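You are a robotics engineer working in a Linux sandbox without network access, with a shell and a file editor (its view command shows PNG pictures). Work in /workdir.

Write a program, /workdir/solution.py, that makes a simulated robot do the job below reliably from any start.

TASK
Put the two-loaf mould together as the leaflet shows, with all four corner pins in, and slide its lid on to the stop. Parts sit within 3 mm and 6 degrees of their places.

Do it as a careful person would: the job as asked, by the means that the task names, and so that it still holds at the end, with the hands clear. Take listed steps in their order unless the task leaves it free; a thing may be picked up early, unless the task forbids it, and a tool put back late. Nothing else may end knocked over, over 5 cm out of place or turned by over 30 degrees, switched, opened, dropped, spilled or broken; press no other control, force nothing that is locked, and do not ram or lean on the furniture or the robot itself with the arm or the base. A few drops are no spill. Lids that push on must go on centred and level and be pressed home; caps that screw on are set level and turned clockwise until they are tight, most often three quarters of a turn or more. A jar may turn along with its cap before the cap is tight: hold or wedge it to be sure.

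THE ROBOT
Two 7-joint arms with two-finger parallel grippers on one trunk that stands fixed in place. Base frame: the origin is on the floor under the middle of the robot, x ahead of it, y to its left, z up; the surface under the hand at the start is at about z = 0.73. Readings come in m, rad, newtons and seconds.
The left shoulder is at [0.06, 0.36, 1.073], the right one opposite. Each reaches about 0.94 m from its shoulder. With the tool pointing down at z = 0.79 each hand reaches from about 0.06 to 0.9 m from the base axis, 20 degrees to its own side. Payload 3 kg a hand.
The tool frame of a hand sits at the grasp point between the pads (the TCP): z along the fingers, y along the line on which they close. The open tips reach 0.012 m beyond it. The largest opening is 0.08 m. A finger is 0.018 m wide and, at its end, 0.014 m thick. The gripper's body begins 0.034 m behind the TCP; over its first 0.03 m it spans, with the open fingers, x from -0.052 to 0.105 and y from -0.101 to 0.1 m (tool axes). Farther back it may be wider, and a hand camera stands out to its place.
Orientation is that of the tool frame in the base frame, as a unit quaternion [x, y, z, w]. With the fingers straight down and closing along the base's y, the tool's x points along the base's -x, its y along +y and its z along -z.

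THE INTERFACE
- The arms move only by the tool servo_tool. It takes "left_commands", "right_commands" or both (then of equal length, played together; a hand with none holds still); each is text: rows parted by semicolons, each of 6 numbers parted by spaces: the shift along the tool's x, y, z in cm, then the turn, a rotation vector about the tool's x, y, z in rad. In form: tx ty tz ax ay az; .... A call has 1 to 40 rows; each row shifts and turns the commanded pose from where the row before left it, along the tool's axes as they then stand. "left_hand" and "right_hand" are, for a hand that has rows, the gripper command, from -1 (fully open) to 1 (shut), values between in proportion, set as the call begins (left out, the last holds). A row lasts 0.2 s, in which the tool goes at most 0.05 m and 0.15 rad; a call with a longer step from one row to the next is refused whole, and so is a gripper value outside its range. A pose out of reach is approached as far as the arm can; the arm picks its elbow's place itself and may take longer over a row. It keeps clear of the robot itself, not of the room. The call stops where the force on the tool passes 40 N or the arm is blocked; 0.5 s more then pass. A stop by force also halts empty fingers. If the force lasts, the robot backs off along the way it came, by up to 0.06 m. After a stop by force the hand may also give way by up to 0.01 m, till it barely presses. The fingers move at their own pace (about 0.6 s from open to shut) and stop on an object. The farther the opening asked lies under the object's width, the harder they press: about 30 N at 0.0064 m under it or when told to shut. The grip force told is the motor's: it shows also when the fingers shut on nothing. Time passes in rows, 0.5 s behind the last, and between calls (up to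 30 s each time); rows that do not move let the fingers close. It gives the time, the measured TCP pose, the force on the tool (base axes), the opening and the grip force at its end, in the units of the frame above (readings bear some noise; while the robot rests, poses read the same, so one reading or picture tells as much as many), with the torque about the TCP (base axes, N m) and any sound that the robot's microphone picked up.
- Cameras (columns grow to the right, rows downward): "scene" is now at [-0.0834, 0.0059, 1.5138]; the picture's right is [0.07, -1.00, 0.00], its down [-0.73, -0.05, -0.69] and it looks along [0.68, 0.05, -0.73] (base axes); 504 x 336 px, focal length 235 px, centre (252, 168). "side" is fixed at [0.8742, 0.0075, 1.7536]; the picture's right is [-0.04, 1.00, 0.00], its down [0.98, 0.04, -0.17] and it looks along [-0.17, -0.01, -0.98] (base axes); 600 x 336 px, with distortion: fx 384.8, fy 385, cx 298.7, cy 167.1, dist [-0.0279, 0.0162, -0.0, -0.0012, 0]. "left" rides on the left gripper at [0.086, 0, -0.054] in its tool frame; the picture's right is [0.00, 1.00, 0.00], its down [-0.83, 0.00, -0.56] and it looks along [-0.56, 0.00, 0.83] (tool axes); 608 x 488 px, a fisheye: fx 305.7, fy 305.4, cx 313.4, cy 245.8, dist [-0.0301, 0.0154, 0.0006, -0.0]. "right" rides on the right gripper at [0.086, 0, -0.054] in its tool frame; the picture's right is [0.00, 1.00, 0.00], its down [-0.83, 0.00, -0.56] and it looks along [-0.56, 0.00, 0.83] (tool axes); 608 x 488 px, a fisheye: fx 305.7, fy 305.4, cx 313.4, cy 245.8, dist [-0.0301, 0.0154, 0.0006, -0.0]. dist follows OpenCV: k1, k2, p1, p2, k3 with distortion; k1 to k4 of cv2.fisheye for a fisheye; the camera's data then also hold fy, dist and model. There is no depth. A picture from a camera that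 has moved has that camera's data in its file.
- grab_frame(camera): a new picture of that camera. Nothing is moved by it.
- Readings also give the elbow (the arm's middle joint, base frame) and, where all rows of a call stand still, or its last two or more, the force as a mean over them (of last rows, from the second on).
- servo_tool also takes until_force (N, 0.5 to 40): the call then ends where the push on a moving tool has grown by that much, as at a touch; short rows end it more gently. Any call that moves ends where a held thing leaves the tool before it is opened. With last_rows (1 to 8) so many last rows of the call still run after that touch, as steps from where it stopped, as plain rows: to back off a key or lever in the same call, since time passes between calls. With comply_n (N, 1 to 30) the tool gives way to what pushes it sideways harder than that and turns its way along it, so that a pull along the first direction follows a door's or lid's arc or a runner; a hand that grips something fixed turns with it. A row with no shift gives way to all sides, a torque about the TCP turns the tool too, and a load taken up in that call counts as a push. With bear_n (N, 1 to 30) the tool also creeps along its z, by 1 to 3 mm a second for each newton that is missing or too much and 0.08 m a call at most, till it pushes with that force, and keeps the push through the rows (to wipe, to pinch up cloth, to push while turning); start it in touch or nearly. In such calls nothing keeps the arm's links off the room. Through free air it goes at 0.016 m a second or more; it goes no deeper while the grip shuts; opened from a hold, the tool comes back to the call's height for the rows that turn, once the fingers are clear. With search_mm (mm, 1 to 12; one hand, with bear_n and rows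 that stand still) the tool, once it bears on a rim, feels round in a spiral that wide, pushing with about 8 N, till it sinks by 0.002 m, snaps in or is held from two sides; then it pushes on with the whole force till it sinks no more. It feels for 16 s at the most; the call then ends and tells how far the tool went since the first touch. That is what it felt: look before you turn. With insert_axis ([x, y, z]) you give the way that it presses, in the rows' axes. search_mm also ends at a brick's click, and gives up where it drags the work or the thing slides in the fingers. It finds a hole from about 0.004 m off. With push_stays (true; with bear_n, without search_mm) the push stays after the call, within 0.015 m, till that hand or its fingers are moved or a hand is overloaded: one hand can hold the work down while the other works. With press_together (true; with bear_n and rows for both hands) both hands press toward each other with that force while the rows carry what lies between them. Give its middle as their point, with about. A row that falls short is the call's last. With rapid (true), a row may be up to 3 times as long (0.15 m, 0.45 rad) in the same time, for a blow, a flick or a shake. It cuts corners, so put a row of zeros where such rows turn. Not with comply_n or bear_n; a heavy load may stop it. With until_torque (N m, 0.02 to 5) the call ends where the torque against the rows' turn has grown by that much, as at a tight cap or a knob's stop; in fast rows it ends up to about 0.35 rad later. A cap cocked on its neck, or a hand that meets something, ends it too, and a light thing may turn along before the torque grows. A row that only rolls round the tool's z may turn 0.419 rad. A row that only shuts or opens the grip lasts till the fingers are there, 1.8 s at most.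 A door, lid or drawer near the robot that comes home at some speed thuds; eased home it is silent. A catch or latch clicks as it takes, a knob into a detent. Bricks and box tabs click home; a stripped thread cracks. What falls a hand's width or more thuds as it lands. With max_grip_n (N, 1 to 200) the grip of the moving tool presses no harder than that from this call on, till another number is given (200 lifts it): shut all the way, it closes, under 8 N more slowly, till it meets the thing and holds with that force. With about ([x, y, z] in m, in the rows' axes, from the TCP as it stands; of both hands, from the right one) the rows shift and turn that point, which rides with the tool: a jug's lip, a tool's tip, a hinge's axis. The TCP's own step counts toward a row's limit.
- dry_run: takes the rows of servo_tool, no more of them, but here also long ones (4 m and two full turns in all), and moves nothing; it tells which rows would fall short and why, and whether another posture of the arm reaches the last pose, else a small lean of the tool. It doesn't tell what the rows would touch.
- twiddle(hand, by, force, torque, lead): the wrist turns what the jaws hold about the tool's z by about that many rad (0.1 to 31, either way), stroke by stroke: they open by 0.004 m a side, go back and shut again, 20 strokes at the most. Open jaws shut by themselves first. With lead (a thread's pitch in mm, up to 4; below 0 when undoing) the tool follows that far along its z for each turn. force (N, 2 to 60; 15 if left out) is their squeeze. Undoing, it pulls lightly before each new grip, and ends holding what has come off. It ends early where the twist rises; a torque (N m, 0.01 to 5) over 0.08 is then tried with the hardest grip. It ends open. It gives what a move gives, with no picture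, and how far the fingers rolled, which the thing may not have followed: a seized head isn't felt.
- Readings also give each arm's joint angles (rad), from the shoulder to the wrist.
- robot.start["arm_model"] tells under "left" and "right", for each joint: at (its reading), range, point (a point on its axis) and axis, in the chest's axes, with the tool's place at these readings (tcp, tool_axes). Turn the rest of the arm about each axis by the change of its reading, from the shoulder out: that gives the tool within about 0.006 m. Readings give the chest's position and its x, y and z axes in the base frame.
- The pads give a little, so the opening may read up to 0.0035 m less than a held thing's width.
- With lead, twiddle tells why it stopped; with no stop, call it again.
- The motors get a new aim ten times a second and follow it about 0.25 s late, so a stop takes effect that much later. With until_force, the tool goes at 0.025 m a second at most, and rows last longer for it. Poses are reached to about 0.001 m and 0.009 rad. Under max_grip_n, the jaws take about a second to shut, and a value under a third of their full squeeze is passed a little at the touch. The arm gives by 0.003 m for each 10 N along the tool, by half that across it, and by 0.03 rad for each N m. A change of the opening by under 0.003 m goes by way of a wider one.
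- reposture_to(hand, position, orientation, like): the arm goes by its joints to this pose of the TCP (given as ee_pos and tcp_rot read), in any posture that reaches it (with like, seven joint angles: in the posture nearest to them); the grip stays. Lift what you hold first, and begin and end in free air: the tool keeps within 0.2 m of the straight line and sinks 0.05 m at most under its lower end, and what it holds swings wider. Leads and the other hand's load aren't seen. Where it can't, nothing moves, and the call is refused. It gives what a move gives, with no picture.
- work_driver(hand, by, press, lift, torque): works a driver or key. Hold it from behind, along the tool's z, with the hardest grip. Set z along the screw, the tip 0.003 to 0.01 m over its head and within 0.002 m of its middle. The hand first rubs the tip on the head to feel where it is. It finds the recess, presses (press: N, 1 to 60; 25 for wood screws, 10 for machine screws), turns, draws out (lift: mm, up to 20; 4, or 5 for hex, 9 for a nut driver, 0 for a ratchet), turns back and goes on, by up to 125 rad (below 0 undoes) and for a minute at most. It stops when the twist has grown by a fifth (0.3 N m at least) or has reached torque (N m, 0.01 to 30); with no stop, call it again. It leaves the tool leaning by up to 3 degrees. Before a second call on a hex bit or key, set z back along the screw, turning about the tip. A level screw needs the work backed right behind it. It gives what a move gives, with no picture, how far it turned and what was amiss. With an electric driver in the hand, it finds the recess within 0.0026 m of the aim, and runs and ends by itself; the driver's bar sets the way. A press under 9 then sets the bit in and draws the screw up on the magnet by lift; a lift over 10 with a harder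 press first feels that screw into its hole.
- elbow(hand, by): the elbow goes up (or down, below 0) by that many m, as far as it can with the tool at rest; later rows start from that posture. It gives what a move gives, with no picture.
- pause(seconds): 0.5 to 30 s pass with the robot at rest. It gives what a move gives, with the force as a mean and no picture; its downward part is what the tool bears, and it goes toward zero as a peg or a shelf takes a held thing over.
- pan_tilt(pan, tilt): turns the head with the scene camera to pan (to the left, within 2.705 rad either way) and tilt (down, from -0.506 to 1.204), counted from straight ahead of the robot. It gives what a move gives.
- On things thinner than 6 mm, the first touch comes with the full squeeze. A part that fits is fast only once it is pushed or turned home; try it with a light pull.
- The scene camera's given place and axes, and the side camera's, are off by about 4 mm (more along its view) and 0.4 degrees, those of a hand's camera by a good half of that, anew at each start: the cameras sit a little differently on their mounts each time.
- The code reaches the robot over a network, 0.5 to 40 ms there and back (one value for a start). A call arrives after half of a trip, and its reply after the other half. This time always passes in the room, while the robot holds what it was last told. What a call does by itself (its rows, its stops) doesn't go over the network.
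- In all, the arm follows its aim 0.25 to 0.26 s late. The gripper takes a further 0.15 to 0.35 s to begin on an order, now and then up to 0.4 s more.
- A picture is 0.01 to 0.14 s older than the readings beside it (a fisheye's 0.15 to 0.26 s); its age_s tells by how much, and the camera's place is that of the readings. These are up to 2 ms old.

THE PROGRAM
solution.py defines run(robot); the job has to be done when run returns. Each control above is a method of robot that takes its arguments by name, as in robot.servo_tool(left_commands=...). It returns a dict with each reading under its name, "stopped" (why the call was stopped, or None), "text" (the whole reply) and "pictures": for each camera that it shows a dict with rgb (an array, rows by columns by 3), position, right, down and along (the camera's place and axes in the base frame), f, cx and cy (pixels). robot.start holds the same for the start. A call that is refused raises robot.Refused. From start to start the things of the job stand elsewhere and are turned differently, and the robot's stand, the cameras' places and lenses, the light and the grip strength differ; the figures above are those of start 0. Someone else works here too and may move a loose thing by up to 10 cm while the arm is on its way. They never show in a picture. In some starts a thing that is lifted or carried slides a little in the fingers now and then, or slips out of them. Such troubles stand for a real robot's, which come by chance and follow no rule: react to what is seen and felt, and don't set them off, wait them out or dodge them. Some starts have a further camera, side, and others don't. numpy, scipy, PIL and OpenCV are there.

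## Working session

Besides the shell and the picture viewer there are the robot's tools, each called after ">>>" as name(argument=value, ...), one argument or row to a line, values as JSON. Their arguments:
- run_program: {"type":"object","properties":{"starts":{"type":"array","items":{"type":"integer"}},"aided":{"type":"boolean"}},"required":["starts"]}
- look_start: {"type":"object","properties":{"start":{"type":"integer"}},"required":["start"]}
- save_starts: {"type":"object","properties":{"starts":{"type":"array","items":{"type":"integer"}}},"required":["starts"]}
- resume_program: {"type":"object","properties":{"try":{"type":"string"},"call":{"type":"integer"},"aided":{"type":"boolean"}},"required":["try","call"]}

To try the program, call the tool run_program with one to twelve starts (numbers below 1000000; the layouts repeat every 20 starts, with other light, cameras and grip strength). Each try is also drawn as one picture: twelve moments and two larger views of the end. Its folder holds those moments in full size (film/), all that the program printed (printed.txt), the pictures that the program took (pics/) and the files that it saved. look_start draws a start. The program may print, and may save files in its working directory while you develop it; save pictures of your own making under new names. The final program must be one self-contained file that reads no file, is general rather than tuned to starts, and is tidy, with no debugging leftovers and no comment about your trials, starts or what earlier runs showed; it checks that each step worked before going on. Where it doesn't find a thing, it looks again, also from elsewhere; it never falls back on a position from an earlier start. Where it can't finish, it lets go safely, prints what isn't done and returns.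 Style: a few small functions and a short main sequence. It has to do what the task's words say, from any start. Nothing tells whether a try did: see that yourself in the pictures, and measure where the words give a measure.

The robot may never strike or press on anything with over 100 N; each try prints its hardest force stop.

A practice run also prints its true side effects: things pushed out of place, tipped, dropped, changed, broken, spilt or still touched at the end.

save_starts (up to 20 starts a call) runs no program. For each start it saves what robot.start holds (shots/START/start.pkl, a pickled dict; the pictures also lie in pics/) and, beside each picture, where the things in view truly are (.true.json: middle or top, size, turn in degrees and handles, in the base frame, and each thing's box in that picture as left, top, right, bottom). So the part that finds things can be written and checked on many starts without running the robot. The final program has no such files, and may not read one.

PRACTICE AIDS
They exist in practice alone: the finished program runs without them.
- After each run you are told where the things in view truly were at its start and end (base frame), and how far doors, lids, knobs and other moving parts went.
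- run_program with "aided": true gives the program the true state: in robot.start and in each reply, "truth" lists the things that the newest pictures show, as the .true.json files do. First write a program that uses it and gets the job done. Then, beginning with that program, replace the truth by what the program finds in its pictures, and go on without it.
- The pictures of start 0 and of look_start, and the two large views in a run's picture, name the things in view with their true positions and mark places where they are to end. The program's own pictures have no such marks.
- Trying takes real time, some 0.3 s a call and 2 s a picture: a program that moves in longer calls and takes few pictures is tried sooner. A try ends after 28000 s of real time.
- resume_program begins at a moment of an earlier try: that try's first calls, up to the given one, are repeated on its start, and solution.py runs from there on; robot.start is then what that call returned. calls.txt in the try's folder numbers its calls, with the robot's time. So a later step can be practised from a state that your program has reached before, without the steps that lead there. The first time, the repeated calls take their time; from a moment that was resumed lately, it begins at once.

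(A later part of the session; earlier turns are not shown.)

```bash
cd /workdir && cat src/a_geom* src/b_shapes* src/d_rig*
```

```text
"""Assembles the two-loaf mould and slides its lid on.

Things are found and measured by fitting the edges of their shapes to the pictures of the hand cameras. The base is
drawn to where the hands reach all of it; then each part is picked, measured in the fingers, put in and looked at.
Lengths are in mm, angles in degrees, and poses are 4 x 4 matrices.
"""
from contextlib import suppress
from itertools import product

import cv2
import numpy as np
from scipy.spatial.transform import Rotation

TABLE, RIGHT_EDGE = 730.0, -385.0
HANDS = ('left', 'right')
UP = np.array([0.0, 0.0, 1.0])


# ---------------------------------------------------------------- poses

def frame(x=0.0, y=0.0, z=0.0, yaw=0.0, pitch=0.0, roll=0.0):
    pose = np.eye(4)
    pose[:3, :3] = Rotation.from_euler('ZYX', [yaw, pitch, roll], degrees=True).as_matrix()
    pose[:3, 3] = x, y, z
    return pose


def twist(step):
    """Pose of a small shift (mm) and rotation vector (degrees)."""
    pose = np.eye(4)
    pose[:3, :3] = cv2.Rodrigues(np.radians(step[3:]))[0]
    pose[:3, 3] = step[:3]
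    return pose


def untwist(pose):
    return np.r_[pose[:3, 3], Rotation.from_matrix(pose[:3, :3]).as_rotvec(degrees=True)]


def inv(pose):
    return np.linalg.inv(pose)


def carry(pose, points):
    return np.asarray(points, float) @ pose[:3, :3].T + pose[:3, 3]


def shifted(pose, by):
    pose = pose.copy()
    pose[:3, 3] += by
    return pose


def distance(a, b, level=False):
    return np.linalg.norm((a - b)[:2 if level else 3, 3])


def yaw_of(pose):
    return np.degrees(np.arctan2(pose[1, 0], pose[0, 0]))


def wrap(angle, period=360.0):
    return (angle + period / 2) % period - period / 2


# ---------------------------------------------------------------- shapes

def box(x0, x1, y0, y1, z0, z1):
    return [[min(x0, x1), min(y0, y1), min(z0, z1)], [max(x0, x1), max(y0, y1), max(z0, z1)]]


def inside(boxes, points):
    points = points[:, None]
    return ((points > boxes[:, 0]) & (points < boxes[:, 1])).all(2).any(1)


def box_edges(boxes, spacing):
    """Samples of the outer edges of a union of boxes: point, tangent, two face normals, dark side."""
    axes, rows = np.eye(3), []
    for low, high in boxes:
        for k in range(3):
            i, j, length = (k + 1) % 3, (k + 2) % 3, high[k] - low[k]
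            count = int(np.ceil(length / spacing))
            for a in (-1, 1):
                for b in (-1, 1):
                    for t in (np.arange(count) + 0.5) / count:
                        point = (low + high + (high - low) * (a * axes[i] + b * axes[j])) / 2
                        point[k] = low[k] + t * length
                        rows.append([point, axes[k], a * axes[i], b * axes[j], np.zeros(3)])
    rows = np.array(rows)
    step = 0.3 * (rows[:, 2] - rows[:, 3])
    return rows[~inside(boxes, rows[:, 0] + step) & ~inside(boxes, rows[:, 0] - step)]


def rim(points, outward):
    """Samples of the rim of a dark opening in a level face."""
    return np.array([[p, np.cross(UP, o), UP, UP, -np.asarray(o, float)] for p, o in zip(points, outward)])


def hole(x, y, z, radius):
    outward = [(np.cos(a), np.sin(a), 0) for a in np.arange(8) * np.pi / 4]
    return rim((x, y, z) + radius * np.array(outward), outward)


def slot(x, y, z, half_x, half_y):
    def spread(half):
        return np.linspace(2.5 - half, half - 2.5, int(half / 4) + 1)
    return np.concatenate(
        [rim([(x + t, y + s * half_y, z)], [(0, s, 0)]) for s in (-1, 1) for t in spread(half_x)]
        + [rim([(x + s * half_x, y + t, z)], [(s, 0, 0)]) for s in (-1, 1) for t in spread(half_y)])


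def rod(radius, z0, z1):
    """Samples of an upright round rod, of which only the outline shows."""
    def outward(angle):
        return np.array([np.cos(angle), np.sin(angle), 0])
    half = np.pi / 16
    return np.array([[radius * outward(a) + z * UP, UP, outward(a - half), outward(a + half), 0 * UP]
                     for a in np.arange(16) * 2 * half for z in np.arange(z0, z1, 2.0)])


def collar(radius, z, face):
    """Samples of the round edge of a rod's upper (face 1) or lower (face -1) end."""
    outward = [np.array([np.cos(a), np.sin(a), 0]) for a in np.arange(20) * np.pi / 10]
    return np.array([[radius * o + z * UP, np.cross(UP, o), o, face * UP, 0 * UP] for o in outward])


def border(start, end, dark):
    """Samples of a straight border with its dark side toward dark."""
    along = np.subtract(end, start) / np.linalg.norm(np.subtract(end, start))
    return np.array([[point, along, UP, UP, dark] for point in np.linspace(start, end, 6)])


class Shape:
    """A rigid body as boxes, with the edges by which it is found in a picture; blank boxes only hide things."""

    def __init__(self, boxes, extra=(), spacing=8.0, blank=()):
        self.boxes = np.array([*boxes, *blank], float)
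        self.edges = np.concatenate([box_edges(np.array(boxes, float), spacing), *extra] if boxes else extra)
        self.top = self.edges[:, 0, 2].max()


BOTH = (-1, 1)
BASE = Shape([box(-131, 131, -56, 56, -16, -0.3)],
             [slot(0, 44.1 * s, -0.7, 81.2, 2.4) for s in BOTH] + [slot(100 * s, 0, -0.7, 2.55, 20.7) for s in BOTH]
             + [hole(117.2 * s, 34 * t, -0.7, 3.6) for s in BOTH for t in BOTH])
SIDE = Shape([box(-104, 104, -2, 2, 0, 70.2), box(-80.3, 80.3, -2, 2, -10, 0), box(-99.7, 99.7, -9.1, -2, 67.5, 70.2)]
             + [box(103 * s, 128 * s, -2, 19, 0, 14) for s in BOTH],
             [hole(117.2 * s, 10, 14, 4.6) for s in BOTH], spacing=6, blank=[box(-7, 7, 2, 7.5, 0, 66.5)])
END = Shape([box(-41.5, 41.5, -2, 2, 0, 70), box(-19, 19, -2, 2, -10, 0), box(-41.5, 41.5, -28, -2, 14.8, 28)],
            [hole(34 * s, -17.2, 28, 4.2) for s in BOTH], spacing=4)
DIVIDER = Shape([box(-41, 41, -2, 2, 0, 68)], spacing=4)
LID = Shape([box(-107.5, 107.5, -57.5, 57.5, 0, 3), box(104.5, 107.5, -54.5, 54.5, -7, 0),
             box(-21.3, 21.3, -8.6, 8.6, 3, 25.5)]
            + [box(-107.5, 107.5, 54.5 * s, 57.5 * s, -8, 0) for s in BOTH], spacing=6)
PIN = Shape([], [rod(7.8, 2, 27), collar(7.8, 28.5, 1), collar(7.5, 0.5, -1), rod(2.9, -32, -1)],
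            blank=[box(-6, 6, -6, 6, 0, 28), box(-2, 2, -2, 2, -38, 0)])
LAID = frame(14, 0, 0, 90, 0, -90)      # a pin on its side, from the middle of its head: z up, x toward the shank
LYING_PIN = Shape([], [PIN.edges @ LAID[:3, :3].T + np.outer([1, 0, 0, 0, 0], LAID[:3, 3])],
                  blank=[box(-14, 14, -6, 6, -6, 6), box(14, 52, -2, 2, -2, 2)])
PADS = Shape([], [border((-9, 49.1 * s, -7.5), (-9, 49.4 * s, 3.5), (0, -s, 0)) for s in BOTH]
             + [border((-7.5, 49.2 * s, 5.4), (7.5, 49.2 * s, 5.4), (0, -s, 0)) for s in BOTH]
             + [border((9, 41.5 * s, 6.1), (9, 47 * s, 6.1), (-1, 0, 0)) for s in BOTH]
             + [border((-9, 41.5 * s, -9.2), (-9, 47 * s, -9.2), (0, 0, 1)) for s in BOTH])
RACK = Shape([box(-145, 145, -77.5, 77.5, 0, 15)])
BLOCK = Shape([box(-89.7, 89.7, -29.7, 29.7, 0, 44.8)], [hole(45 * k - 67.5, 0, 44.8, 4.3) for k in range(4)])


# ---------------------------------------------------------------- the robot

FLIP = np.diag([-1.0, 1.0, -1.0, 1.0])       # from a hand's upright frame (z up, camera at -x) to its tool frame
WRIST_MIDDLE = {'left': -70, 'right': 60}    # the yaw in the middle of each wrist's range
SHOULDERS = {'left': (60, 360, 1073), 'right': (60, -360, 1073)}
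PARKED = {'left': frame(470, 400, 990), 'right': frame(470, -420, 990)}


def hand_at(x, y, z, yaw=0.0, lean=0.0):
    """A pose of a hand whose fingers point down, or by lean away from its camera."""
    return frame(x, y, z, yaw, -lean)


def coordinates(hand, pose):
    """Place and angles of a hand, with the yaw counted within the range of its wrist."""
    yaw, pitch, roll = Rotation.from_matrix(pose[:3, :3]).as_euler('ZYX', degrees=True)
    return np.r_[pose[:3, 3], WRIST_MIDDLE[hand] + wrap(yaw - WRIST_MIDDLE[hand]), pitch, roll]


def row(start, end):
    """The servo row that leads from one pose of a hand to another."""
    step = untwist(FLIP @ inv(start) @ end @ FLIP)
    return ' '.join(f'{value:.5f}' for value in (*step[:3] / 10, *np.radians(step[3:])))


def overreach(hand, pose):
    """How much farther than the arm comfortably stretches its wrist would be from the shoulder."""
    x, y, z = carry(inv(pose), SHOULDERS[hand])
    return np.hypot(np.hypot(x, y) - 88, z - 210) - 707


class Rig:
    """The robot: moves its hands to poses, keeps the readings and takes pictures."""

    def __init__(self, robot):
        self.robot, self.state = robot, robot.start
        self.aim = self.tools()
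        self.mounts = {hand: Body('camera', None, inv(self.aim[hand]) @ camera_pose(self.state['pictures'][hand]), hand)
                       for hand in HANDS}
        self.settled = True

    def tool(self, hand):
        pose = frame(*np.array(self.state[hand + '_ee_pos']) * 1000)
        pose[:3, :3] = Rotation.from_quat(self.state[hand + '_tcp_rot']).as_matrix()
        return pose @ FLIP

    def tools(self):
        return {hand: self.tool(hand) for hand in HANDS}

    def opening(self, hand):
        return self.state[hand + '_width'] * 1000

    def force(self, hand):
        return np.array(self.state[hand + '_wrist_force'])

    def holds(self, hand, width):
        return abs(self.opening(hand) - width) < 2.5 and self.state[hand + '_grasp_force'] > 8

    def settle(self):
        if not self.settled:
            self.state, self.settled = self.robot.pause(seconds=0.8), True

    def look(self, hand):
        self.settle()
        picture = self.robot.grab_frame(camera=hand)['pictures'][hand]
        return View(hand, picture, self.mounts[hand], self.tools(), {h: self.opening(h) for h in HANDS})

    def move(self, hand, *goals, step=46.0, opening=None, rest=0, **options):
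        """Leads the aim through the goals in rows of at most step mm. False if the robot stopped on the way."""
        path = [self.aim[hand]]
        for goal in goals:
            start, end = coordinates(hand, path[-1]), coordinates(hand, goal)
            count = int(max(np.linalg.norm((end - start)[:3]) / step, np.linalg.norm((end - start)[3:]) / 8.2)) + 1
            path += [frame(*c) for c in np.linspace(start, end, count + 1)[1:]]
        path += [path[-1]] * rest
        if opening is not None:
            options[hand + '_hand'] = 1 - opening / 40
        self.settled = False
        for first in range(0, len(path) - 1, 40):
            piece = path[first:first + 41]
            options[hand + '_commands'] = ';'.join(map(row, piece, piece[1:]))
            self.state = self.robot.servo_tool(**options)
            astray = self.state['stopped'] or distance(self.tool(hand), piece[-1]) > 12
            self.aim[hand] = self.tool(hand) if astray else piece[-1]
            if self.state['stopped']:
                return False
        return True

    def travel(self, hand, *goals, **options):
        """A long move through free air, after which the aim is reckoned anew from where the hand is."""
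        arrived = self.move(hand, *goals, **options)
        self.aim[hand] = self.tool(hand)
        return arrived

    def home_in(self, hand, goal):
        """A short move that is corrected till the friction of the joints leaves no error worth the name."""
        tips = np.array([(-50, 0, -50), (50, 0, -50)])
        for attempt in range(5):
            if not self.move(hand, goal, step=5, **({} if attempt else {'until_force': 12})):
                return False
            miss = inv(goal) @ self.tool(hand)
            if (abs(carry(miss, tips) - tips) < (0.7, 0.7, 1.2)).all():
                break
            self.aim[hand] = goal @ twist(0.6 * untwist(miss))
        return True

    def grip(self, hand, opening, **options):
        return self.move(hand, opening=opening, rest=1, **options)
```

```bash
cd /workdir && cat src/e_bench* src/c_vision*
```

```text
# ---------------------------------------------------------------- the things on the table

ON_TABLE = (15, 15, 0, 0, 0, 8)              # tolerances of a fit: shifts along and turns about a thing's own axes
PLAY = (0.4, 0.3, 0, 0.4, 0, 0.15)
IN_HOLDER = (1.5, 1, 1, 0.7, 0.7, 0.5)
GRIPPED = (1, 0.4, 0.3, 0.2, 0.15, 0.5)      # these three along and about the hand's axes
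SLID = (2, 0.4, 3, 0.2, 0.2, 0.5)
SLID_AND_TURNED = (4, 0.4, 4, 0.2, 3, 0.5)
FOUND = 0.55                                 # the share of agreeing edges above which a fit is believed
FOUND_AGAIN = 0.35                           # the same for a thing that was seen there a moment ago


class Trouble(Exception):
    """A step did not work out."""


def require(condition, otherwise):
    if not condition:
        raise Trouble(otherwise)


class Seat(Body):
    """A place for a part on a bearer, with the poses by which the part nears it; it is looked at from the first."""

    def __init__(self, bearer, pose, *ways):
        super().__init__('seat', None, pose, bearer)
        self.ways = ways


class Part(Body):
    """A part of the mould: its places in the holder and in the mould, and how it is gripped."""

    def __init__(self, name, shape, home, seat, hand, grasp, width, opening):
        super().__init__(name, shape, home.pose, home.bearer)
        self.home, self.seat = home, seat
        self.hand, self.grasp, self.width, self.opening = hand, grasp, width, opening

    def in_place(self):
        return self.pose is self.seat.pose

    def suppose(self, seat):
        """Takes the part to be perhaps in the seat: it then hides things, but its edges count for nothing."""
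        self.pose, self.bearer = np.eye(4), seat


def kit(base, rack, block):
    """The parts in the order of the leaflet."""
    tongue, shank = (frame(0, 0, 28), frame(0, 0, 15)), (frame(0, 0, 60), frame(0, 0, 41))
    between_sides = (frame(0, 15, 95, 15), frame(0, 15, 74, 15), frame(0, 15, 63, 15), frame(0, 15, 62),
                     frame(0, 2, 45), frame(0, 2, 16), frame(0, 0, 13))
    sides = [Part(name, SIDE, Seat(rack, frame(0, y, 15.6), *tongue),
                  Seat(base, frame(yaw=yaw) @ frame(0, -44), *tongue),
                  'left', frame(0, 2.5, 58, yaw), width=9, opening=30)
             for name, y, yaw in (('near side', 56, 0), ('far side', 12, 180))]
    ends = [Part(name, END, Seat(rack, frame(94 * s, -40, 15.6), *tongue),
                 Seat(base, frame(100 * s, 0, 0, 90 * s), *between_sides),
                 'left', frame(x, 0, 43, 180), width=4, opening=20)
            for name, s, x in (('left end', -1, 0), ('right end', 1, -18))]
    pins = [Part(f'pin {k + 1}', PIN, Seat(block, frame(45 * k - 67.5, 0, 45), *shank),
                 Seat(base, frame(117.2 * s, 34 * t, 28, 180), *shank),
                 'right', frame(0, 0, 17), width=15.6, opening=32)
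            for k, (s, t) in enumerate([(-1, 1), (-1, -1), (1, 1), (1, -1)])]
    divider = Part('divider', DIVIDER, Seat(rack, frame(0, -45, 5), *tongue),
                   Seat(base, frame(yaw=90), frame(0, 0, 105), frame(0, 0, 73)),
                   'left', frame(0, 0, 43), width=4, opening=32)
    lid = Part('lid', LID, Seat(None, None, frame(0, 0, 45)),
               Seat(base, frame(0, 0, 70), frame(220, 0, 22), frame(220, 0, 5.3)),
               'right', frame(0, 0, 19.5, -90), width=44, opening=62)
    return [*sides, *ends, *pins, divider, lid]


class Bench:
    """The robot and what it knows of the things on the table."""

    def __init__(self, robot):
        self.rig = Rig(robot)
        self.base, self.rack, self.block = Body('base', BASE), Body('rack', RACK), Body('pin holder', BLOCK)
        self.parts = kit(self.base, self.rack, self.block)
        self.lid, self.first_hole = self.parts[-1], self.parts[4].home
        self.bodies = [self.base, self.rack, self.block, *self.parts]
        self.holder_drawn = False

    def group(self, *bearers):
        """The bodies with all that they bear."""
        return [body for body in self.bodies if body in bearers or body.bearer in bearers]

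    def refine(self, view, body, slack=ON_TABLE, reaches=(5, 3, 2, 2)):
        """Fits a body to the picture, with what it bears free within its play. Returns the share of agreeing edges."""
        borne = {part: part.pose for part in self.parts if part.bearer is body}
        share = fit([view], [body, *borne], self.bodies, {body: slack} | {part: PLAY for part in borne}, reaches)
        for part, pose in borne.items():
            part.pose = pose
        return share

    def fits(self, view, body, poses, slack):
        """The shares and poses of fits that begin at these poses."""
        before, tried = body.pose, []
        for body.pose in poses:
            tried.append((self.refine(view, body, slack), body.pose))
        body.pose = before
        return tried

    def inspect(self, view, part):
        """Measures how a held part lies in the fingers, where it may have slid or turned."""
        def merit(entry):
            slip = untwist(entry[1] @ inv(part.pose))
            return entry[0] - 0.012 * min(np.linalg.norm(slip[:3]), 6) - 0.03 * min(abs(slip[4]), 6)

        overlap = carry(part.pose, part.shape.top * UP)[2] + 12
        firm = np.array([0.35 if part.shape is SIDE else 1, 1, 1, 1, 1, 1])     # a side shows few crosswise edges
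        tried = self.fits(view, part, [part.pose], firm * GRIPPED)
        tried += self.fits(view, part, [part.pose @ frame(0, 0, -z) for z in np.arange(-3, overlap, 3)], firm * SLID)
        if part.shape is not SIDE and max(share for share, _ in tried) < 0.7:
            slips = [frame(0, 0, z, 0, turn) @ part.pose for z in (0, -6) for turn in (-12, -6, 0, 6, 12)]
            tried += self.fits(view, part, slips, SLID_AND_TURNED)
        share, pose = max(tried, key=merit)
        if share > 0.5:
            part.pose = pose

    def sight(self, view, part, seat):
        """Looks for a part in a seat, where it may also stand proud or lean, and notes how. False if it is not seen."""
        part.pose, part.bearer = seat.pose, seat.bearer
        for z, roll in ((0, 0), (5, 0), (10, 0), (0, 8), (0, -8), (0, 5), (0, -5)):
            (share, pose), = self.fits(view, part, [seat.pose @ frame(0, 0, z, roll=roll)], IN_HOLDER)
            off = untwist(inv(seat.pose) @ pose)
            if share > 0.5:
                if abs(off[:3]).max() > 2.2 or abs(off[3:]).max() > 3:
                    part.pose = pose
                return True
        part.suppose(seat)
        return False

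    def adopt(self, view, body, poses):
        """Gives a thing on the table the best of the fits that begin at these poses. False if none is good."""
        share, pose = max(self.fits(view, body, poses, ON_TABLE), key=lambda entry: entry[0], default=(0, None))
        if share > FOUND:
            body.pose = pose
        return share > FOUND

    def search(self, view, body, around, span):
        """Looks for a thing on the table within span of a pose and 45 degrees of its turn. True if it is found."""
        if body.shape is LYING_PIN:
            return self.glimpse(view, body)
        x, y, z = around[:3, 3]
        area = max(x - span, 560), x + span, max(y - span, RIGHT_EDGE), y + span
        turns = [frame(0, 0, z, yaw_of(around) + turn) for turn in np.arange(-45, 46, 2.5)]
        return self.adopt(view, body, sweep(view, body, self.group(body), area, turns))

    def spot(self, view, body, bar=FOUND):
        """Brings the pose of a thing on the table up to date. False if the picture does not show it."""
        before = body.pose
        if self.refine(view, body, reaches=(8, 5, 3, 2)) > bar:
            return True
        body.pose = before
        return self.search(view, body, before, 120)

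    def relief(self, points, but, margin=0):
        """How high the table and the things on it, but one, reach at the places of the points."""
        heights = np.full(points.shape[:-1], TABLE)
        for body in set(self.bodies) - {but}:
            pose = body.place()
            places = carry(inv(pose), points)[..., :2]
            for low, high in body.shape.boxes:
                over = ((places > low[:2] - margin) & (places < high[:2] + margin)).all(-1)
                heights = np.maximum(heights, over * (pose[2, 3] + high[2]))
        return heights

    def glimpse(self, view, pin):
        """Looks for a lying pin by its colour, on the table and on the things. True if it is found."""
        cells = np.stack(np.broadcast_arrays(*np.mgrid[530:920:2, -400:250:2], TABLE), -1)
        cells[..., 2] = self.relief(cells, pin) + 7.8
        brass = view.brass(cells)
        brass[brass] = view.sees(cells[brass], self.bodies)
        head = cells.reshape(-1, 3)[cv2.GaussianBlur(np.float32(brass), (0, 0), 4).argmax()]
        axis = np.outer(range(-12, 50), (1, 0, 0))
        poses = [frame(*head, yaw) for yaw in range(0, 360, 3)]
        return self.adopt(view, pin, [pose for pose in poses if view.brass(carry(pose, axis)).mean() > 0.75])

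    def has_room(self, part, goal):
        """Whether the hand, opened for the part, can come down to this pose without touching another thing."""
        lattice = np.mgrid[0:1:13j, 0:1:37j, 0:1:4j].reshape(3, -1).T
        points = carry(goal, np.concatenate([low + lattice * (high - low) for low, high in hand_boxes(part.opening)]))
        return (overreach(part.hand, goal) < 0 and abs(wrap(yaw_of(goal) - WRIST_MIDDLE[part.hand])) < 160
                and (points[:, 2] + 2 > self.relief(points, part, margin=1)).all())
# ---------------------------------------------------------------- pictures

class Body:
    """A thing with its pose in the frame of what bears it: another body, a hand (by name) or the room (None)."""

    def __init__(self, name, shape=None, pose=None, bearer=None):
        self.name, self.shape, self.pose, self.bearer = name, shape, pose, bearer

    def place(self, tools=None):
        if self.bearer is None:
            return self.pose
        return (tools[self.bearer] if self.bearer in HANDS else self.bearer.place(tools)) @ self.pose

    def root(self):
        """The thing that bears this one in the end."""
        return self.bearer.root() if isinstance(self.bearer, Body) else self

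    def known(self):
        return self.root().pose is not None

    def corners(self):
        low, high = self.shape.boxes[0]
        return carry(self.pose, [(x, y, 0) for x in (low[0], high[0]) for y in (low[1], high[1])])


def hand_boxes(opening):
    """The gripper in its upright frame: body, front block, wrist and fingers; the camera comes last."""
    gap = opening / 2
    return np.array([box(-33, 33, -103, 103, 34, 100), box(30, 53, -16, 16, 36, 80), box(-50, 50, -50, 50, 100, 260)]
                    + [box(-10, 10, s * (gap - 1), s * (gap + 16), -13, 10) for s in BOTH]
                    + [box(-12, 12, s * (gap + 8), s * (gap + 28), 10, 36) for s in BOTH]
                    + [box(-106, -30, -14, 14, 42, 85)], float)


def blocked(boxes, eye, points):
    """Whether the boxes hide the points from the eye."""
    with np.errstate(divide='ignore', invalid='ignore'):
        t = (boxes[None] - eye) / (points - eye)[:, None, None]
    near, far = t.min(2).max(2), t.max(2).min(2)
    return ((near < far) & (far > 0) & (near < 1)).any(1)


def camera_pose(picture):
    pose = frame(*np.array(picture['position']) * 1000)
    pose[:3, :3] = Rotation.from_matrix(np.column_stack([picture[k] for k in ('right', 'down', 'along')])).as_matrix()
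    return pose


class View:
    """A picture of a hand camera, with the state of the hands when it was taken."""

    def __init__(self, hand, picture, mount, tools, openings):
        self.hand, self.mount, self.tools, self.openings = hand, mount, tools, openings
        self.focal = np.array([picture['f'], picture['fy']])
        self.centre = np.array([picture['cx'], picture['cy']])
        self.dist = picture['dist']
        self.rgb = cv2.GaussianBlur(picture['rgb'].astype(np.float32), (0, 0), 0.7)

    @property
    def pose(self):
        return self.mount.place(self.tools)

    def project(self, points):
        q = carry(inv(self.pose), points)
        radius = np.hypot(q[..., 0], q[..., 1]) + 1e-9
        angle = np.arctan2(radius, q[..., 2])
        square, (k1, k2, k3, k4) = angle * angle, self.dist
        bent = angle * (1 + square * (k1 + square * (k2 + square * (k3 + square * k4))))
        return q[..., :2] * (bent / radius)[..., None] * self.focal + self.centre

    def framed(self, pixels):
        size = np.array(self.rgb.shape[1::-1])
        return (((pixels > 5) & (pixels < size - 6)).all(-1)
                & (np.linalg.norm((pixels - self.centre) / self.focal, axis=-1) < 1.02))

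    def sample(self, pixels):
        flat = pixels.reshape(len(pixels), -1, 2).astype(np.float32)
        return cv2.remap(self.rgb, flat, None, cv2.INTER_CUBIC).reshape(*pixels.shape[:-1], 3)

    def brass(self, points):
        """Which points have the colour of the pins."""
        colours = self.sample(self.project(points))
        return colours[..., :2].min(-1) - colours[..., 2] > 0.13 * (colours.sum(-1) + 30)

    def sees(self, points, bodies, anywhere=False):
        """Which points are hidden by no body and, unless anywhere, lie in the picture and behind no hand."""
        eye, seen = self.pose[:3, 3], points[:, 2] > TABLE - 1
        solids = [(b.place(self.tools), b.shape.boxes) for b in bodies if b.known()]
        if not anywhere:
            solids += [(self.tools[h], hand_boxes(self.openings[h])[:-1 if h == self.hand else None]) for h in HANDS]
            seen &= self.framed(self.project(points))
        for pose, boxes in solids:
            seen[seen] = ~blocked(boxes, carry(inv(pose), eye), carry(inv(pose), points[seen]))
        return seen

    def edges(self, body, bodies, anywhere=False):
        """The body's edge samples that this picture shows."""
        pose, edges = body.place(self.tools), body.shape.edges
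        if body.shape is PADS:
            return edges
        sight = carry(inv(pose), self.pose[:3, 3]) - edges[:, 0]
        sight /= np.linalg.norm(sight, axis=1)[:, None]
        faces = np.einsum('nki,ni->nk', edges[:, 2:4], sight)
        smooth = abs((edges[:, 2] * edges[:, 3]).sum(1) - 0.9) < 0.09
        facing = np.where(smooth, faces.prod(1) < 0, faces.max(1) > 0.05)
        across = abs((edges[:, 1] * sight).sum(1)) < 0.97
        lifted = edges[:, 0] + 1.2 * (edges[:, 2] + edges[:, 3] + edges[:, 4])
        return edges[facing & across & self.sees(carry(pose, lifted), bodies, anywhere)]

    def crossings(self, pose, edges):
        """Pixels of edge samples, their normals (a pixel or 0.5 mm long), and whether those point to a dark side."""
        points = carry(pose, edges[:, 0])
        pixels = self.project(points)
        length = np.maximum(0.5 * self.focal[0] / np.linalg.norm(points - self.pose[:3, 3], axis=1), 1)
        along = self.project(carry(pose, edges[:, 0] + 0.1 * edges[:, 1])) - pixels
        normals = along[:, ::-1] * (-1, 1) / (np.linalg.norm(along, axis=1)[:, None] + 1e-9)
        dark = np.sign(((self.project(carry(pose, edges[:, 0] + 0.1 * edges[:, 4])) - pixels) * normals).sum(1))
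        return pixels, normals * np.where(dark < 0, -length, length)[:, None], dark != 0

    def contrast(self, pixels, normals, dark, reach):
        """Offsets along the normals, and the picture's edge strength at each of them."""
        offsets = np.arange(-reach - 1, reach + 1.01, 0.5)
        line = pixels[:, None] + offsets[:, None] * normals[:, None]
        along = normals[:, None, ::-1] * (1, -1)
        colours = sum(self.sample(line + k * along) for k in (-1, 0, 1)) / 3
        drop = colours[:, :-2] - colours[:, 2:]
        strength = np.where(dark[:, None], np.maximum(drop.mean(2), 0), np.sqrt((drop ** 2).mean(2)))
        return offsets[1:-1], strength

    def match(self, pose, edges, reach):
        """For each edge sample the picture's edge nearby: its pixel, the normal and a weight."""
        pixels, normals, dark = self.crossings(pose, edges)
        offsets, strength = self.contrast(pixels, normals, dark, reach)
        before, here, after = strength[:, :-2], strength[:, 1:-1], strength[:, 2:]
        merit = np.sqrt(here) * ((here >= before) & (here > after)) / (1 + (offsets[1:-1] / reach) ** 2)
        best = np.arange(len(pixels)), merit.argmax(1)
        before, here, after = before[best], here[best], after[best]
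        fine = 0.25 * (after - before) / np.maximum(2 * here - before - after, 1e-6)
        weight = np.clip((here - 1.5) / 5, 0, 1) * (merit[best] > 0)
        pixels = pixels + (offsets[1:-1][best[1]] + np.clip(fine, -0.3, 0.3))[:, None] * normals
        return pixels, normals / (normals ** 2).sum(1)[:, None], weight


def fit(views, targets, bodies, slack, reaches=(5, 3, 2, 2)):
    """Moves the bodies (or camera mounts) in slack, each within its six tolerances, till the targets' edges lie on
    the pictures' edges. Returns the share of the lengthwise or other edges that then agree, whichever is less."""
    free = [(body, axis, value) for body, values in slack.items() for axis, value in enumerate(values) if value]
    origin = {body: body.pose for body in slack}
    firmness = np.array([1 / value for _, _, value in free])
    x = np.zeros(len(free))

    def misses(x):
        steps = {body: np.zeros(6) for body in slack}
        for (body, axis, _), value in zip(free, x):
            steps[body][axis] = value
        for body, step in steps.items():
            body.pose = twist(step) @ origin[body] if body.bearer in HANDS else origin[body] @ twist(step)
        return np.concatenate([((view.project(carry(body.place(view.tools), edges[:, 0])) - pixels) * normals).sum(1)
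                               for view, body, edges, pixels, normals, _ in matches])

    for reach in reaches:
        shown = [(view, body, view.edges(body, bodies)) for view in views for body in targets]
        matches = [(view, body, edges, *view.match(body.place(view.tools), edges, reach))
                   for view, body, edges in shown if len(edges)]
        if not matches:
            return 0.0
        weight = np.concatenate([match[-1] for match in matches])
        miss = misses(x)
        slope = np.array([(misses(x + 0.01 * e) - miss) / 0.01 for e in np.eye(len(x))]).reshape(len(x), len(miss)).T
        step = np.zeros(len(x))
        for scale in reach * np.array([1, 0.5, 0.35, 0.25, 0.25, 0.25]):
            trust = slope.T * weight / (1 + ((miss + slope @ step) / scale) ** 2) ** 2
            step = np.linalg.solve(trust @ slope + np.diag(firmness ** 2), -trust @ miss - firmness ** 2 * x)
        x = x + step
        miss = misses(x)
    agrees = (abs(miss) < 1.2) & (weight > 0.1)
    main = inv(targets[0].place(views[0].tools))
    along = np.concatenate([edges[:, 1] @ (main @ body.place(view.tools))[0, :3] for view, body, edges, *_ in matches])
    lengthwise, overall = abs(along) > 0.9, min(agrees.sum() / max(len(miss), 30), 0.6)
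    return min((agrees[kind].sum() + 5 * overall) / (kind.sum() + 5) for kind in (lengthwise, ~lengthwise))


def grain(view, xs, ys, z):
    """The picture's edges as if they lay level at height z: per cell, their direction with the angle doubled."""
    pixels = view.project(np.stack(np.broadcast_arrays(xs[:, None], ys[None], z), -1))
    flat = np.log(np.maximum(view.sample(pixels), 0) + 25)
    gx, gy = (cv2.Sobel(flat, -1, *axis) / 8 for axis in ((0, 1), (1, 0)))
    field = np.stack([(gx * gx - gy * gy).mean(2), (2 * gx * gy).mean(2)], -1)
    field /= ((gx * gx + gy * gy).mean(2) + 0.025 ** 2)[..., None]
    return cv2.GaussianBlur(field * view.framed(pixels)[..., None], (0, 0), 0.7)


def sweep(view, body, group, area, poses, count=4, cell=3.0):
    """The likeliest places of a body with all it bears, turned as in one of the poses, anywhere in the area."""
    (x0, x1, y0, y1), margin = area, 56
    xs, ys = (np.arange(low - margin * cell, high + margin * cell, cell) for low, high in ((x0, x1), (y0, y1)))
    size, fields, found, before = (len(xs) - 2 * margin, len(ys) - 2 * margin), {}, [], body.pose
    for pose in poses:
        middle = np.array([(x0 + x1) / 2, (y0 + y1) / 2, 0])
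        body.pose = shifted(pose, middle)
        total, samples = np.zeros(size, np.float32), 0
        for member in group:
            place, edges = member.place(), view.edges(member, group, anywhere=True)
            along = edges[:, 1] @ place[:3, :3].T
            level = np.flatnonzero(abs(along[:, 2]) < 0.3)[::max(len(edges) // 80, 1)]
            for (x, y, z), (u, v, _) in zip(carry(place, edges[level, 0]) - middle, along[level]):
                z = 4 * round(z / 4)
                if z not in fields:
                    fields[z] = np.moveaxis(grain(view, xs, ys, z), -1, 0).astype(np.float32, order='C')
                i, j = margin + round(x / cell), margin + round(y / cell)
                window = fields[z][:, i:i + size[0], j:j + size[1]]
                total += np.float32(v * v - u * u) * window[0] - np.float32(2 * u * v) * window[1]
            samples += len(level)
        i, j = np.unravel_index(total.argmax(), size)
        found.append((total[i, j] / max(samples, 1), shifted(pose, (x0 + i * cell, y0 + j * cell, 0))))
    body.pose, best = before, []
    for _, pose in sorted(found, key=lambda entry: -entry[0]):
        if all(np.linalg.norm(untwist(inv(other) @ pose)) > 8 for other in best):
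            best.append(pose)
    return best[:count]
```

```bash
cd /workdir && sed -n 70,92p runs/028_start68/printed.txt | cut -c1-220; echo; sed -n 72,92p runs/028_start71/printed.txt | cut -c1-220; echo; sed -n 80,135p runs/028_start67/printed.txt | cut -c1-220
```

```text
  #47 t88/119 l [711.4 267.8 834.6 2.5 0.1 0.0] e[-0.9 -0.8 1.0|-0.1 0.1 0.0] F[0.0 -0.7 -0.4] T[0.01 -0.04 0.04] w30.0 g0 
  #48 t88/120 l [711.4 268.6 833.3 2.5 0.1 0.0] e[-0.9 -0.0 -0.3|-0.1 0.1 0.0] F[0.4 1.1 0.2] T[-0.01 0.01 0.03] w30.0 g0 
  #49 t89/120 l [711.4 268.6 833.3 2.5 0.1 0.0] e[-0.9 -0.0 -0.3|-0.1 0.1 0.0] F[1.7 0.5 -0.1] T[0.01 -0.01 0.02] w30.0 g0 
  #50 t90/121 l [711.9 268.7 833.6 2.9 -0.2 -0.0] e[-0.4 0.1 0.0|0.2 -0.2 -0.0] F[0.2 -0.2 0.3] T[-0.01 0.05 0.00] w30.0 g0 
  #51 t92/122 l [712.8 267.7 803.4 2.9 -0.2 -0.0] e[0.5 -0.9 -0.2|0.2 -0.2 -0.0] F[0.2 0.8 0.3] T[-0.02 0.02 0.03] w30.0 g0 
  #52 t93/124 l [712.9 268.0 803.3 2.9 -0.2 0.1] e[0.6 -0.6 -0.3|0.2 -0.2 0.1] F[0.4 1.6 -0.1] T[0.04 -0.08 0.01] w9.0 g27 
  #53 t96/128 l [711.8 268.0 909.4 2.9 -0.2 -0.0] e[-0.5 -0.6 -0.6|0.2 -0.2 -0.0] F[-1.1 -0.4 -2.2] T[-0.03 0.02 0.00] w9.0 g27 
  #54 t97/130 l [712.0 268.0 908.7 2.9 -0.2 0.1] e[-0.3 -0.6 -1.3|0.2 -0.2 0.1] F[0.5 0.8 0.1] T[0.02 -0.01 -0.03] w13.8 g8 
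  #55 t98/131 l [712.0 268.1 909.0 2.7 -0.2 0.2] e[-0.3 -0.5 -1.0|0.1 -0.2 0.2] F[-0.2 0.3 0.1] T[0.00 -0.02 0.01] w13.5 g27 
RES lip 13.5
  #56 t101/135 l [592.8 -38.0 909.3 -89.4 -0.1 0.4] e[2.3 -1.5 -0.7|0.6 0.1 0.4] F[-0.8 -0.5 -1.7] T[-0.03 0.02 0.01] w13.5 g27 
  #57 t105/140 l [588.5 -35.9 833.3 -90.2 -0.2 -0.1] e[-2.0 0.6 1.6|-0.3 -0.0 -0.1] F[0.4 0.5 -2.2] T[0.00 -0.06 0.02] w13.5 g27 
  shot 7 left #59
      TRUE long mould side [582. -35. 800.] yaw -90.0 tilt 19
    refine base 0.78 [ 0.23 -0.32  0.    0.    0.   -0.07] -> [631.71 -36.09 -89.97]
  !TROUBLE the near side slipped out
== recover near side
  #60 t107/144 l [588.9 -35.1 833.1 -90.2 -0.2 -0.1] e[-1.6 1.4 1.4|-0.3 -0.0 -0.1] F[-0.4 0.8 0.3] T[0.02 0.00 0.00] w30.3 g0 
  #61 t108/146 l [588.8 -36.2 872.0 -90.2 -0.2 -0.1] e[-1.7 0.3 0.3|-0.3 -0.0 -0.1] F[-0.1 0.0 -0.5] T[-0.02 0.01 0.01] w30.3 g0  heard: thud
  #62 t109/146 l [590.3 -37.1 864.9 -90.3 -0.2 -0.1] e[0.1 -1.0 0.9|-0.4 -0.2 -0.1] F[-0.2 -0.6 -0.7] T[-0.01 -0.06 0.01] w30.3 g0 
  shot 8 left #64
      TRUE long mould side [390. -90.  10.] yaw -53.0 tilt 103
    refine base 0.67 [-0.67  0.02  0.    0.    0.    0.01] -> [631.73 -35.42 -89.96]

    refine rack 0.86 [0.25 0.22 0.   0.   0.   0.09] -> [746.54 204.89   1.04]
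  #46 t90/122 l [745.3 264.8 833.7 1.4 -0.0 0.2] e[-0.2 1.4 0.1|0.3 -0.0 0.2] F[0.4 -0.7 0.9] T[0.00 0.01 0.01] w29.9 g0 
  #47 t91/122 l [745.3 263.8 833.7 1.4 -0.0 0.2] e[-0.2 0.4 0.1|0.3 -0.0 0.2] F[0.2 0.1 0.1] T[0.00 0.00 0.03] w29.9 g0 
  #48 t92/123 l [745.3 263.9 833.6 0.8 -0.0 0.2] e[-0.2 0.5 0.0|-0.2 -0.0 0.2] F[-0.2 -0.9 -0.4] T[0.01 0.01 0.02] w29.9 g0 
  #49 t92/123 l [745.1 262.7 833.9 0.8 -0.0 0.2] e[-0.4 -0.7 0.3|-0.2 -0.0 0.2] F[0.6 1.0 -1.0] T[-0.02 -0.02 0.02] w29.9 g0 
  #50 t94/125 l [744.8 262.3 803.6 0.8 -0.0 0.2] e[-0.7 -1.1 0.0|-0.2 -0.0 0.2] F[-0.1 -0.2 0.2] T[0.02 0.01 0.02] w29.9 g0 
  #51 t95/127 l [744.8 262.5 803.5 1.3 -0.0 0.3] e[-0.7 -0.9 -0.1|0.2 -0.0 0.3] F[0.0 0.3 -0.7] T[0.06 0.04 -0.03] w8.8 g35 
  #52 t98/131 l [745.6 263.0 908.7 1.3 -0.0 0.2] e[0.1 -0.4 -1.3|0.2 -0.0 0.2] F[-0.4 0.4 -1.9] T[-0.02 -0.01 0.00] w8.8 g34 
  #53 t99/132 l [745.6 263.1 908.4 1.3 -0.0 0.3] e[0.1 -0.3 -1.6|0.2 -0.0 0.3] F[-0.3 -0.2 0.2] T[-0.01 0.01 0.02] w13.4 g8 
  #54 t100/133 l [745.6 262.9 908.8 1.3 0.1 0.1] e[0.1 -0.5 -1.2|0.2 0.1 0.1] F[-0.1 -1.1 0.7] T[0.03 -0.01 -0.03] w13.3 g35 
RES lip 13.299999999999999
  #55 t104/138 l [590.9 -49.2 909.2 -89.8 0.0 0.0] e[0.6 -0.2 -0.8|-0.1 0.0 0.0] F[0.2 -1.1 0.4] T[0.01 -0.08 -0.02] w13.2 g35 
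  #56 t107/143 l [590.8 -49.2 832.6 -89.8 0.0 0.0] e[0.5 -0.2 0.7|-0.1 0.0 0.0] F[0.0 0.3 -0.2] T[-0.01 -0.02 0.04] w13.2 g35 
  shot 7 left #58
      TRUE long mould side [578. -49. 795.] yaw -90.0 tilt 29
    refine base 0.70 [-1.02 -0.5   0.    0.    0.   -0.11] -> [631.3  -48.55 -89.89]
  !TROUBLE the near side slipped out
== recover near side
  #59 t111/147 l [590.9 -49.7 832.4 -89.8 0.0 0.0] e[0.6 -0.7 0.5|-0.1 0.0 0.0] F[0.0 0.2 0.8] T[-0.01 0.00 0.02] w30.0 g0  heard: thud
  #60 t112/149 l [588.9 -49.3 872.3 -89.8 0.0 0.0] e[-1.4 -0.3 0.4|-0.1 0.0 0.0] F[0.3 -0.2 -1.0] T[0.00 0.02 0.02] w30.0 g0 
  #61 t113/149 l [590.8 -49.2 864.2 -89.8 0.0 0.0] e[1.0 -0.6 0.2|0.0 0.0 0.0] F[0.2 0.0 0.0] T[0.03 0.00 -0.03] w30.0 g0 

RES lip 8.9
  #56 t99/132 l [590.7 -30.5 911.6 -90.0 0.2 0.0] e[0.9 3.2 1.6|0.1 0.0 0.0] F[0.0 -0.3 -2.3] T[-0.04 0.02 -0.01] w8.9 g39 
  #57 t102/138 l [587.5 -35.6 830.5 -90.4 0.1 -0.1] e[-2.3 -1.9 -2.4|-0.3 -0.0 -0.1] F[0.0 1.0 -2.8] T[-0.01 0.02 0.00] w8.9 g39 
  shot 7 left #59
      TRUE long mould side [590. -36. 800.] yaw -90.0 tilt 0
    refine base 0.77 [ 0.43 -1.11  0.    0.    0.   -0.36] -> [630.19 -35.12 -90.49]
    refine near side 0.64 [-0.03  0.15 -0.02 -0.01 -0.   -0.29] -> 
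    refine near side 0.53 [ 0.4   0.33  0.17 -0.03 -0.03 -0.31] -> 
    refine near side 0.82 [-0.3   0.03 -2.02 -0.    0.02 -0.22] -> 
    refine near side 0.82 [-0.34 -0.01  0.74 -0.01  0.03 -0.22] -> 
    refine near side 0.82 [-0.37 -0.06  3.52 -0.01  0.04 -0.23] -> 
    refine near side 0.82 [-0.4  -0.1   6.31 -0.02  0.04 -0.23] -> 
    refine near side 0.83 [-0.43 -0.14  9.14 -0.02  0.04 -0.23] -> 
    refine near side 0.34 [ 0.15 -0.35  1.6  -0.01 -0.01  0.27] -> 
    refine near side 0.35 [-0.2  -0.19  1.55 -0.    0.03  0.54] -> 
    refine near side 0.37 [-0.48 -0.21  2.32 -0.01  0.06  0.61] -> 
  !SLID near side [-0.37 -0.11 -2.87 -0.02  0.04 -0.23]
  #60 t105/143 l [586.5 -36.6 821.0 -90.3 0.2 -0.2] e[-2.3 -2.4 -1.8|-0.1 0.1 -0.2] F[-0.3 -0.5 -1.9] T[0.01 0.02 -0.02] w8.9 g39 
  #61 t106/145 l [587.8 -36.3 822.3 -90.3 0.1 -0.1] e[-1.0 -2.1 -0.5|-0.1 0.0 -0.1] F[-0.4 -0.6 -1.6] T[-0.02 0.03 0.01] w8.9 g39 
  #62 t107/146 l [588.1 -35.1 823.4 -90.4 0.2 -0.1] e[-0.7 -0.9 0.6|-0.1 0.2 -0.1] F[0.2 0.0 -1.9] T[0.01 -0.03 0.02] w8.9 g39 
  #63 t107/147 l [588.5 -33.8 822.8 -90.3 0.0 0.3] e[-0.3 0.4 0.0|-0.1 -0.1 0.3] F[-0.4 0.1 -1.6] T[0.01 0.01 -0.03] w8.9 g39 
  #64 t109/150 l [589.2 -33.4 807.0 -90.4 -0.1 0.4] e[0.4 0.8 2.2|-0.1 -0.2 0.4] F[-0.7 0.7 3.5] T[-0.23 0.04 -0.10] w8.9 g40 
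   lead [-0.66  0.8  -0.78]
  #65 t112/152 l [589.2 -33.6 807.1 -90.4 -0.1 0.4] e[0.4 0.6 2.3|-0.1 -0.2 0.4] F[-0.1 -0.2 0.4] T[0.01 0.02 0.04] w51.5 g0 
  #66 t113/153 l [590.3 -34.9 866.7 -90.3 -0.1 0.4] e[1.5 -0.7 1.9|-0.1 -0.2 0.4] F[0.3 0.3 -0.4] T[0.00 -0.01 0.02] w51.5 g0 
  shot 8 left #68
      TRUE long mould side [592. -34. 776.] yaw -90.0 tilt 0
    refine base 0.78 [-0.33 -0.08  0.    0.    0.   -0.01] -> [630.11 -34.79 -90.5 ]
    refine near side 0.74 [-0.48  0.15 -0.29 -0.26 -0.15 -0.04] -> 
   sight near side ok
RES in near side
== install far side
  #69 t118/158 l [735.6 219.7 906.6 -182.9 -0.1 0.0] e[-3.1 2.7 -3.4|-0.1 -0.1 0.0] F[0.0 0.0 0.0] T[0.03 -0.01 -0.01] w29.7 g0 
  #70 t120/160 l [740.0 216.0 863.5 -182.5 -0.1 -0.1] e[1.3 -1.0 -0.1|0.3 -0.1 -0.1] F[-0.8 -0.3 0.9] T[0.00 0.00 0.02] w29.7 g0 
  shot 9 left #72
    refine rack 0.85 [-0.42  0.91  0.    0.    0.   -0.04] -> [737.64 203.46  -2.82]
  #73 t124/163 l [739.5 216.1 834.5 -182.5 -0.0 -0.1] e[1.1 -1.8 0.9|0.3 -0.0 -0.1] F[-0.5 0.2 0.8] T[0.01 0.02 0.01] w29.7 g0 
  #74 t124/164 l [738.6 216.6 834.4 -182.5 -0.1 -0.1] e[0.2 -1.3 0.8|0.3 -0.1 -0.1] F[0.5 -0.2 -0.2] T[-0.03 0.00 -0.03] w29.7 g0 
  #75 t125/165 l [739.3 217.8 833.1 -183.0 -0.2 0.3] e[0.9 -0.1 -0.5|-0.2 -0.2 0.3] F[0.1 0.1 -0.1] T[0.00 -0.01 0.01] w29.7 g0 
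  #76 t126/165 l [738.2 218.1 832.8 -183.0 -0.1 -0.1] e[-0.2 0.2 -0.8|-0.2 -0.1 -0.1] F[-0.2 -0.8 0.4] T[-0.02 -0.01 -0.01] w29.7 g0 
  #77 t128/166 l [738.0 218.2 802.9 -183.0 -0.1 -0.1] e[-0.4 0.3 -0.7|-0.2 -0.1 -0.1] F[0.1 -0.8 0.3] T[0.01 0.02 0.01] w29.7 g0 
  #78 t129/168 l [737.9 218.1 802.8 -182.9 0.5 -0.0] e[-0.5 0.2 -0.8|-0.0 0.5 -0.0] F[-0.3 -0.1 0.0] T[-0.01 0.02 0.05] w9.0 g39 
  #79 t131/172 l [737.3 218.9 908.7 -182.9 -0.0 -0.1] e[-1.1 1.0 -1.3|-0.0 -0.0 -0.1] F[1.7 0.6 -2.6] T[0.01 0.03 0.00] w9.0 g39 
  #80 t132/174 l [737.3 219.0 908.0 -182.9 -0.0 -0.2] e[-1.1 1.1 -2.0|-0.0 -0.0 -0.2] F[0.7 0.3 0.2] T[-0.01 0.01 0.00] w14.1 g12 
  #81 t134/175 l [737.3 219.1 908.5 -182.9 -0.1 -0.3] e[-1.1 1.2 -1.5|-0.0 -0.1 -0.3] F[-0.4 0.1 0.0] T[0.03 -0.01 0.01] w13.7 g38 
RES lip 13.700000000000001
  #82 t137/178 l [671.6 -35.1 909.4 -90.3 0.5 -0.0] e[-0.0 0.5 -0.6|0.2 0.0 -0.0] F[-0.3 0.2 -0.3] T[0.00 0.04 0.05] w13.7 g38 
  #83 t141/182 l [671.0 -36.7 830.4 -90.5 0.2 -0.1] e[-0.6 -1.1 -0.8|0.0 -0.2 -0.1] F[0.0 -0.3 -1.2] T[0.02 0.04 0.02] w13.7 g38 
  shot 10 left #85
      TRUE long mould side [680. -36. 795.] yaw 89.0 tilt 24
    refine base 0.75 [ 0.3   0.11  0.    0.    0.   -0.24] -> [630.22 -35.09 -90.74]
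  !TROUBLE the far side slipped out
== recover far side
  #86 t144/187 l [671.5 -36.8 830.0 -90.5 0.2 -0.1] e[-0.1 -1.2 -1.2|0.0 -0.2 -0.1] F[0.0 -0.3 0.4] T[0.01 0.00 0.01] w29.8 g0 
  #87 t146/189 l [669.7 -34.7 870.1 -90.6 0.2 -0.1] e[-1.9 0.9 -1.1|-0.1 -0.2 -0.1] F[0.3 0.6 -0.5] T[-0.02 0.01 -0.01] w29.8 g0 
  #88 t147/189 l [671.3 -35.4 864.9 -91.1 0.2 0.4] e[-0.4 0.2 0.9|-0.4 0.2 0.4] F[0.0 -0.6 0.8] T[-0.02 0.01 -0.03] w29.8 g0 
```

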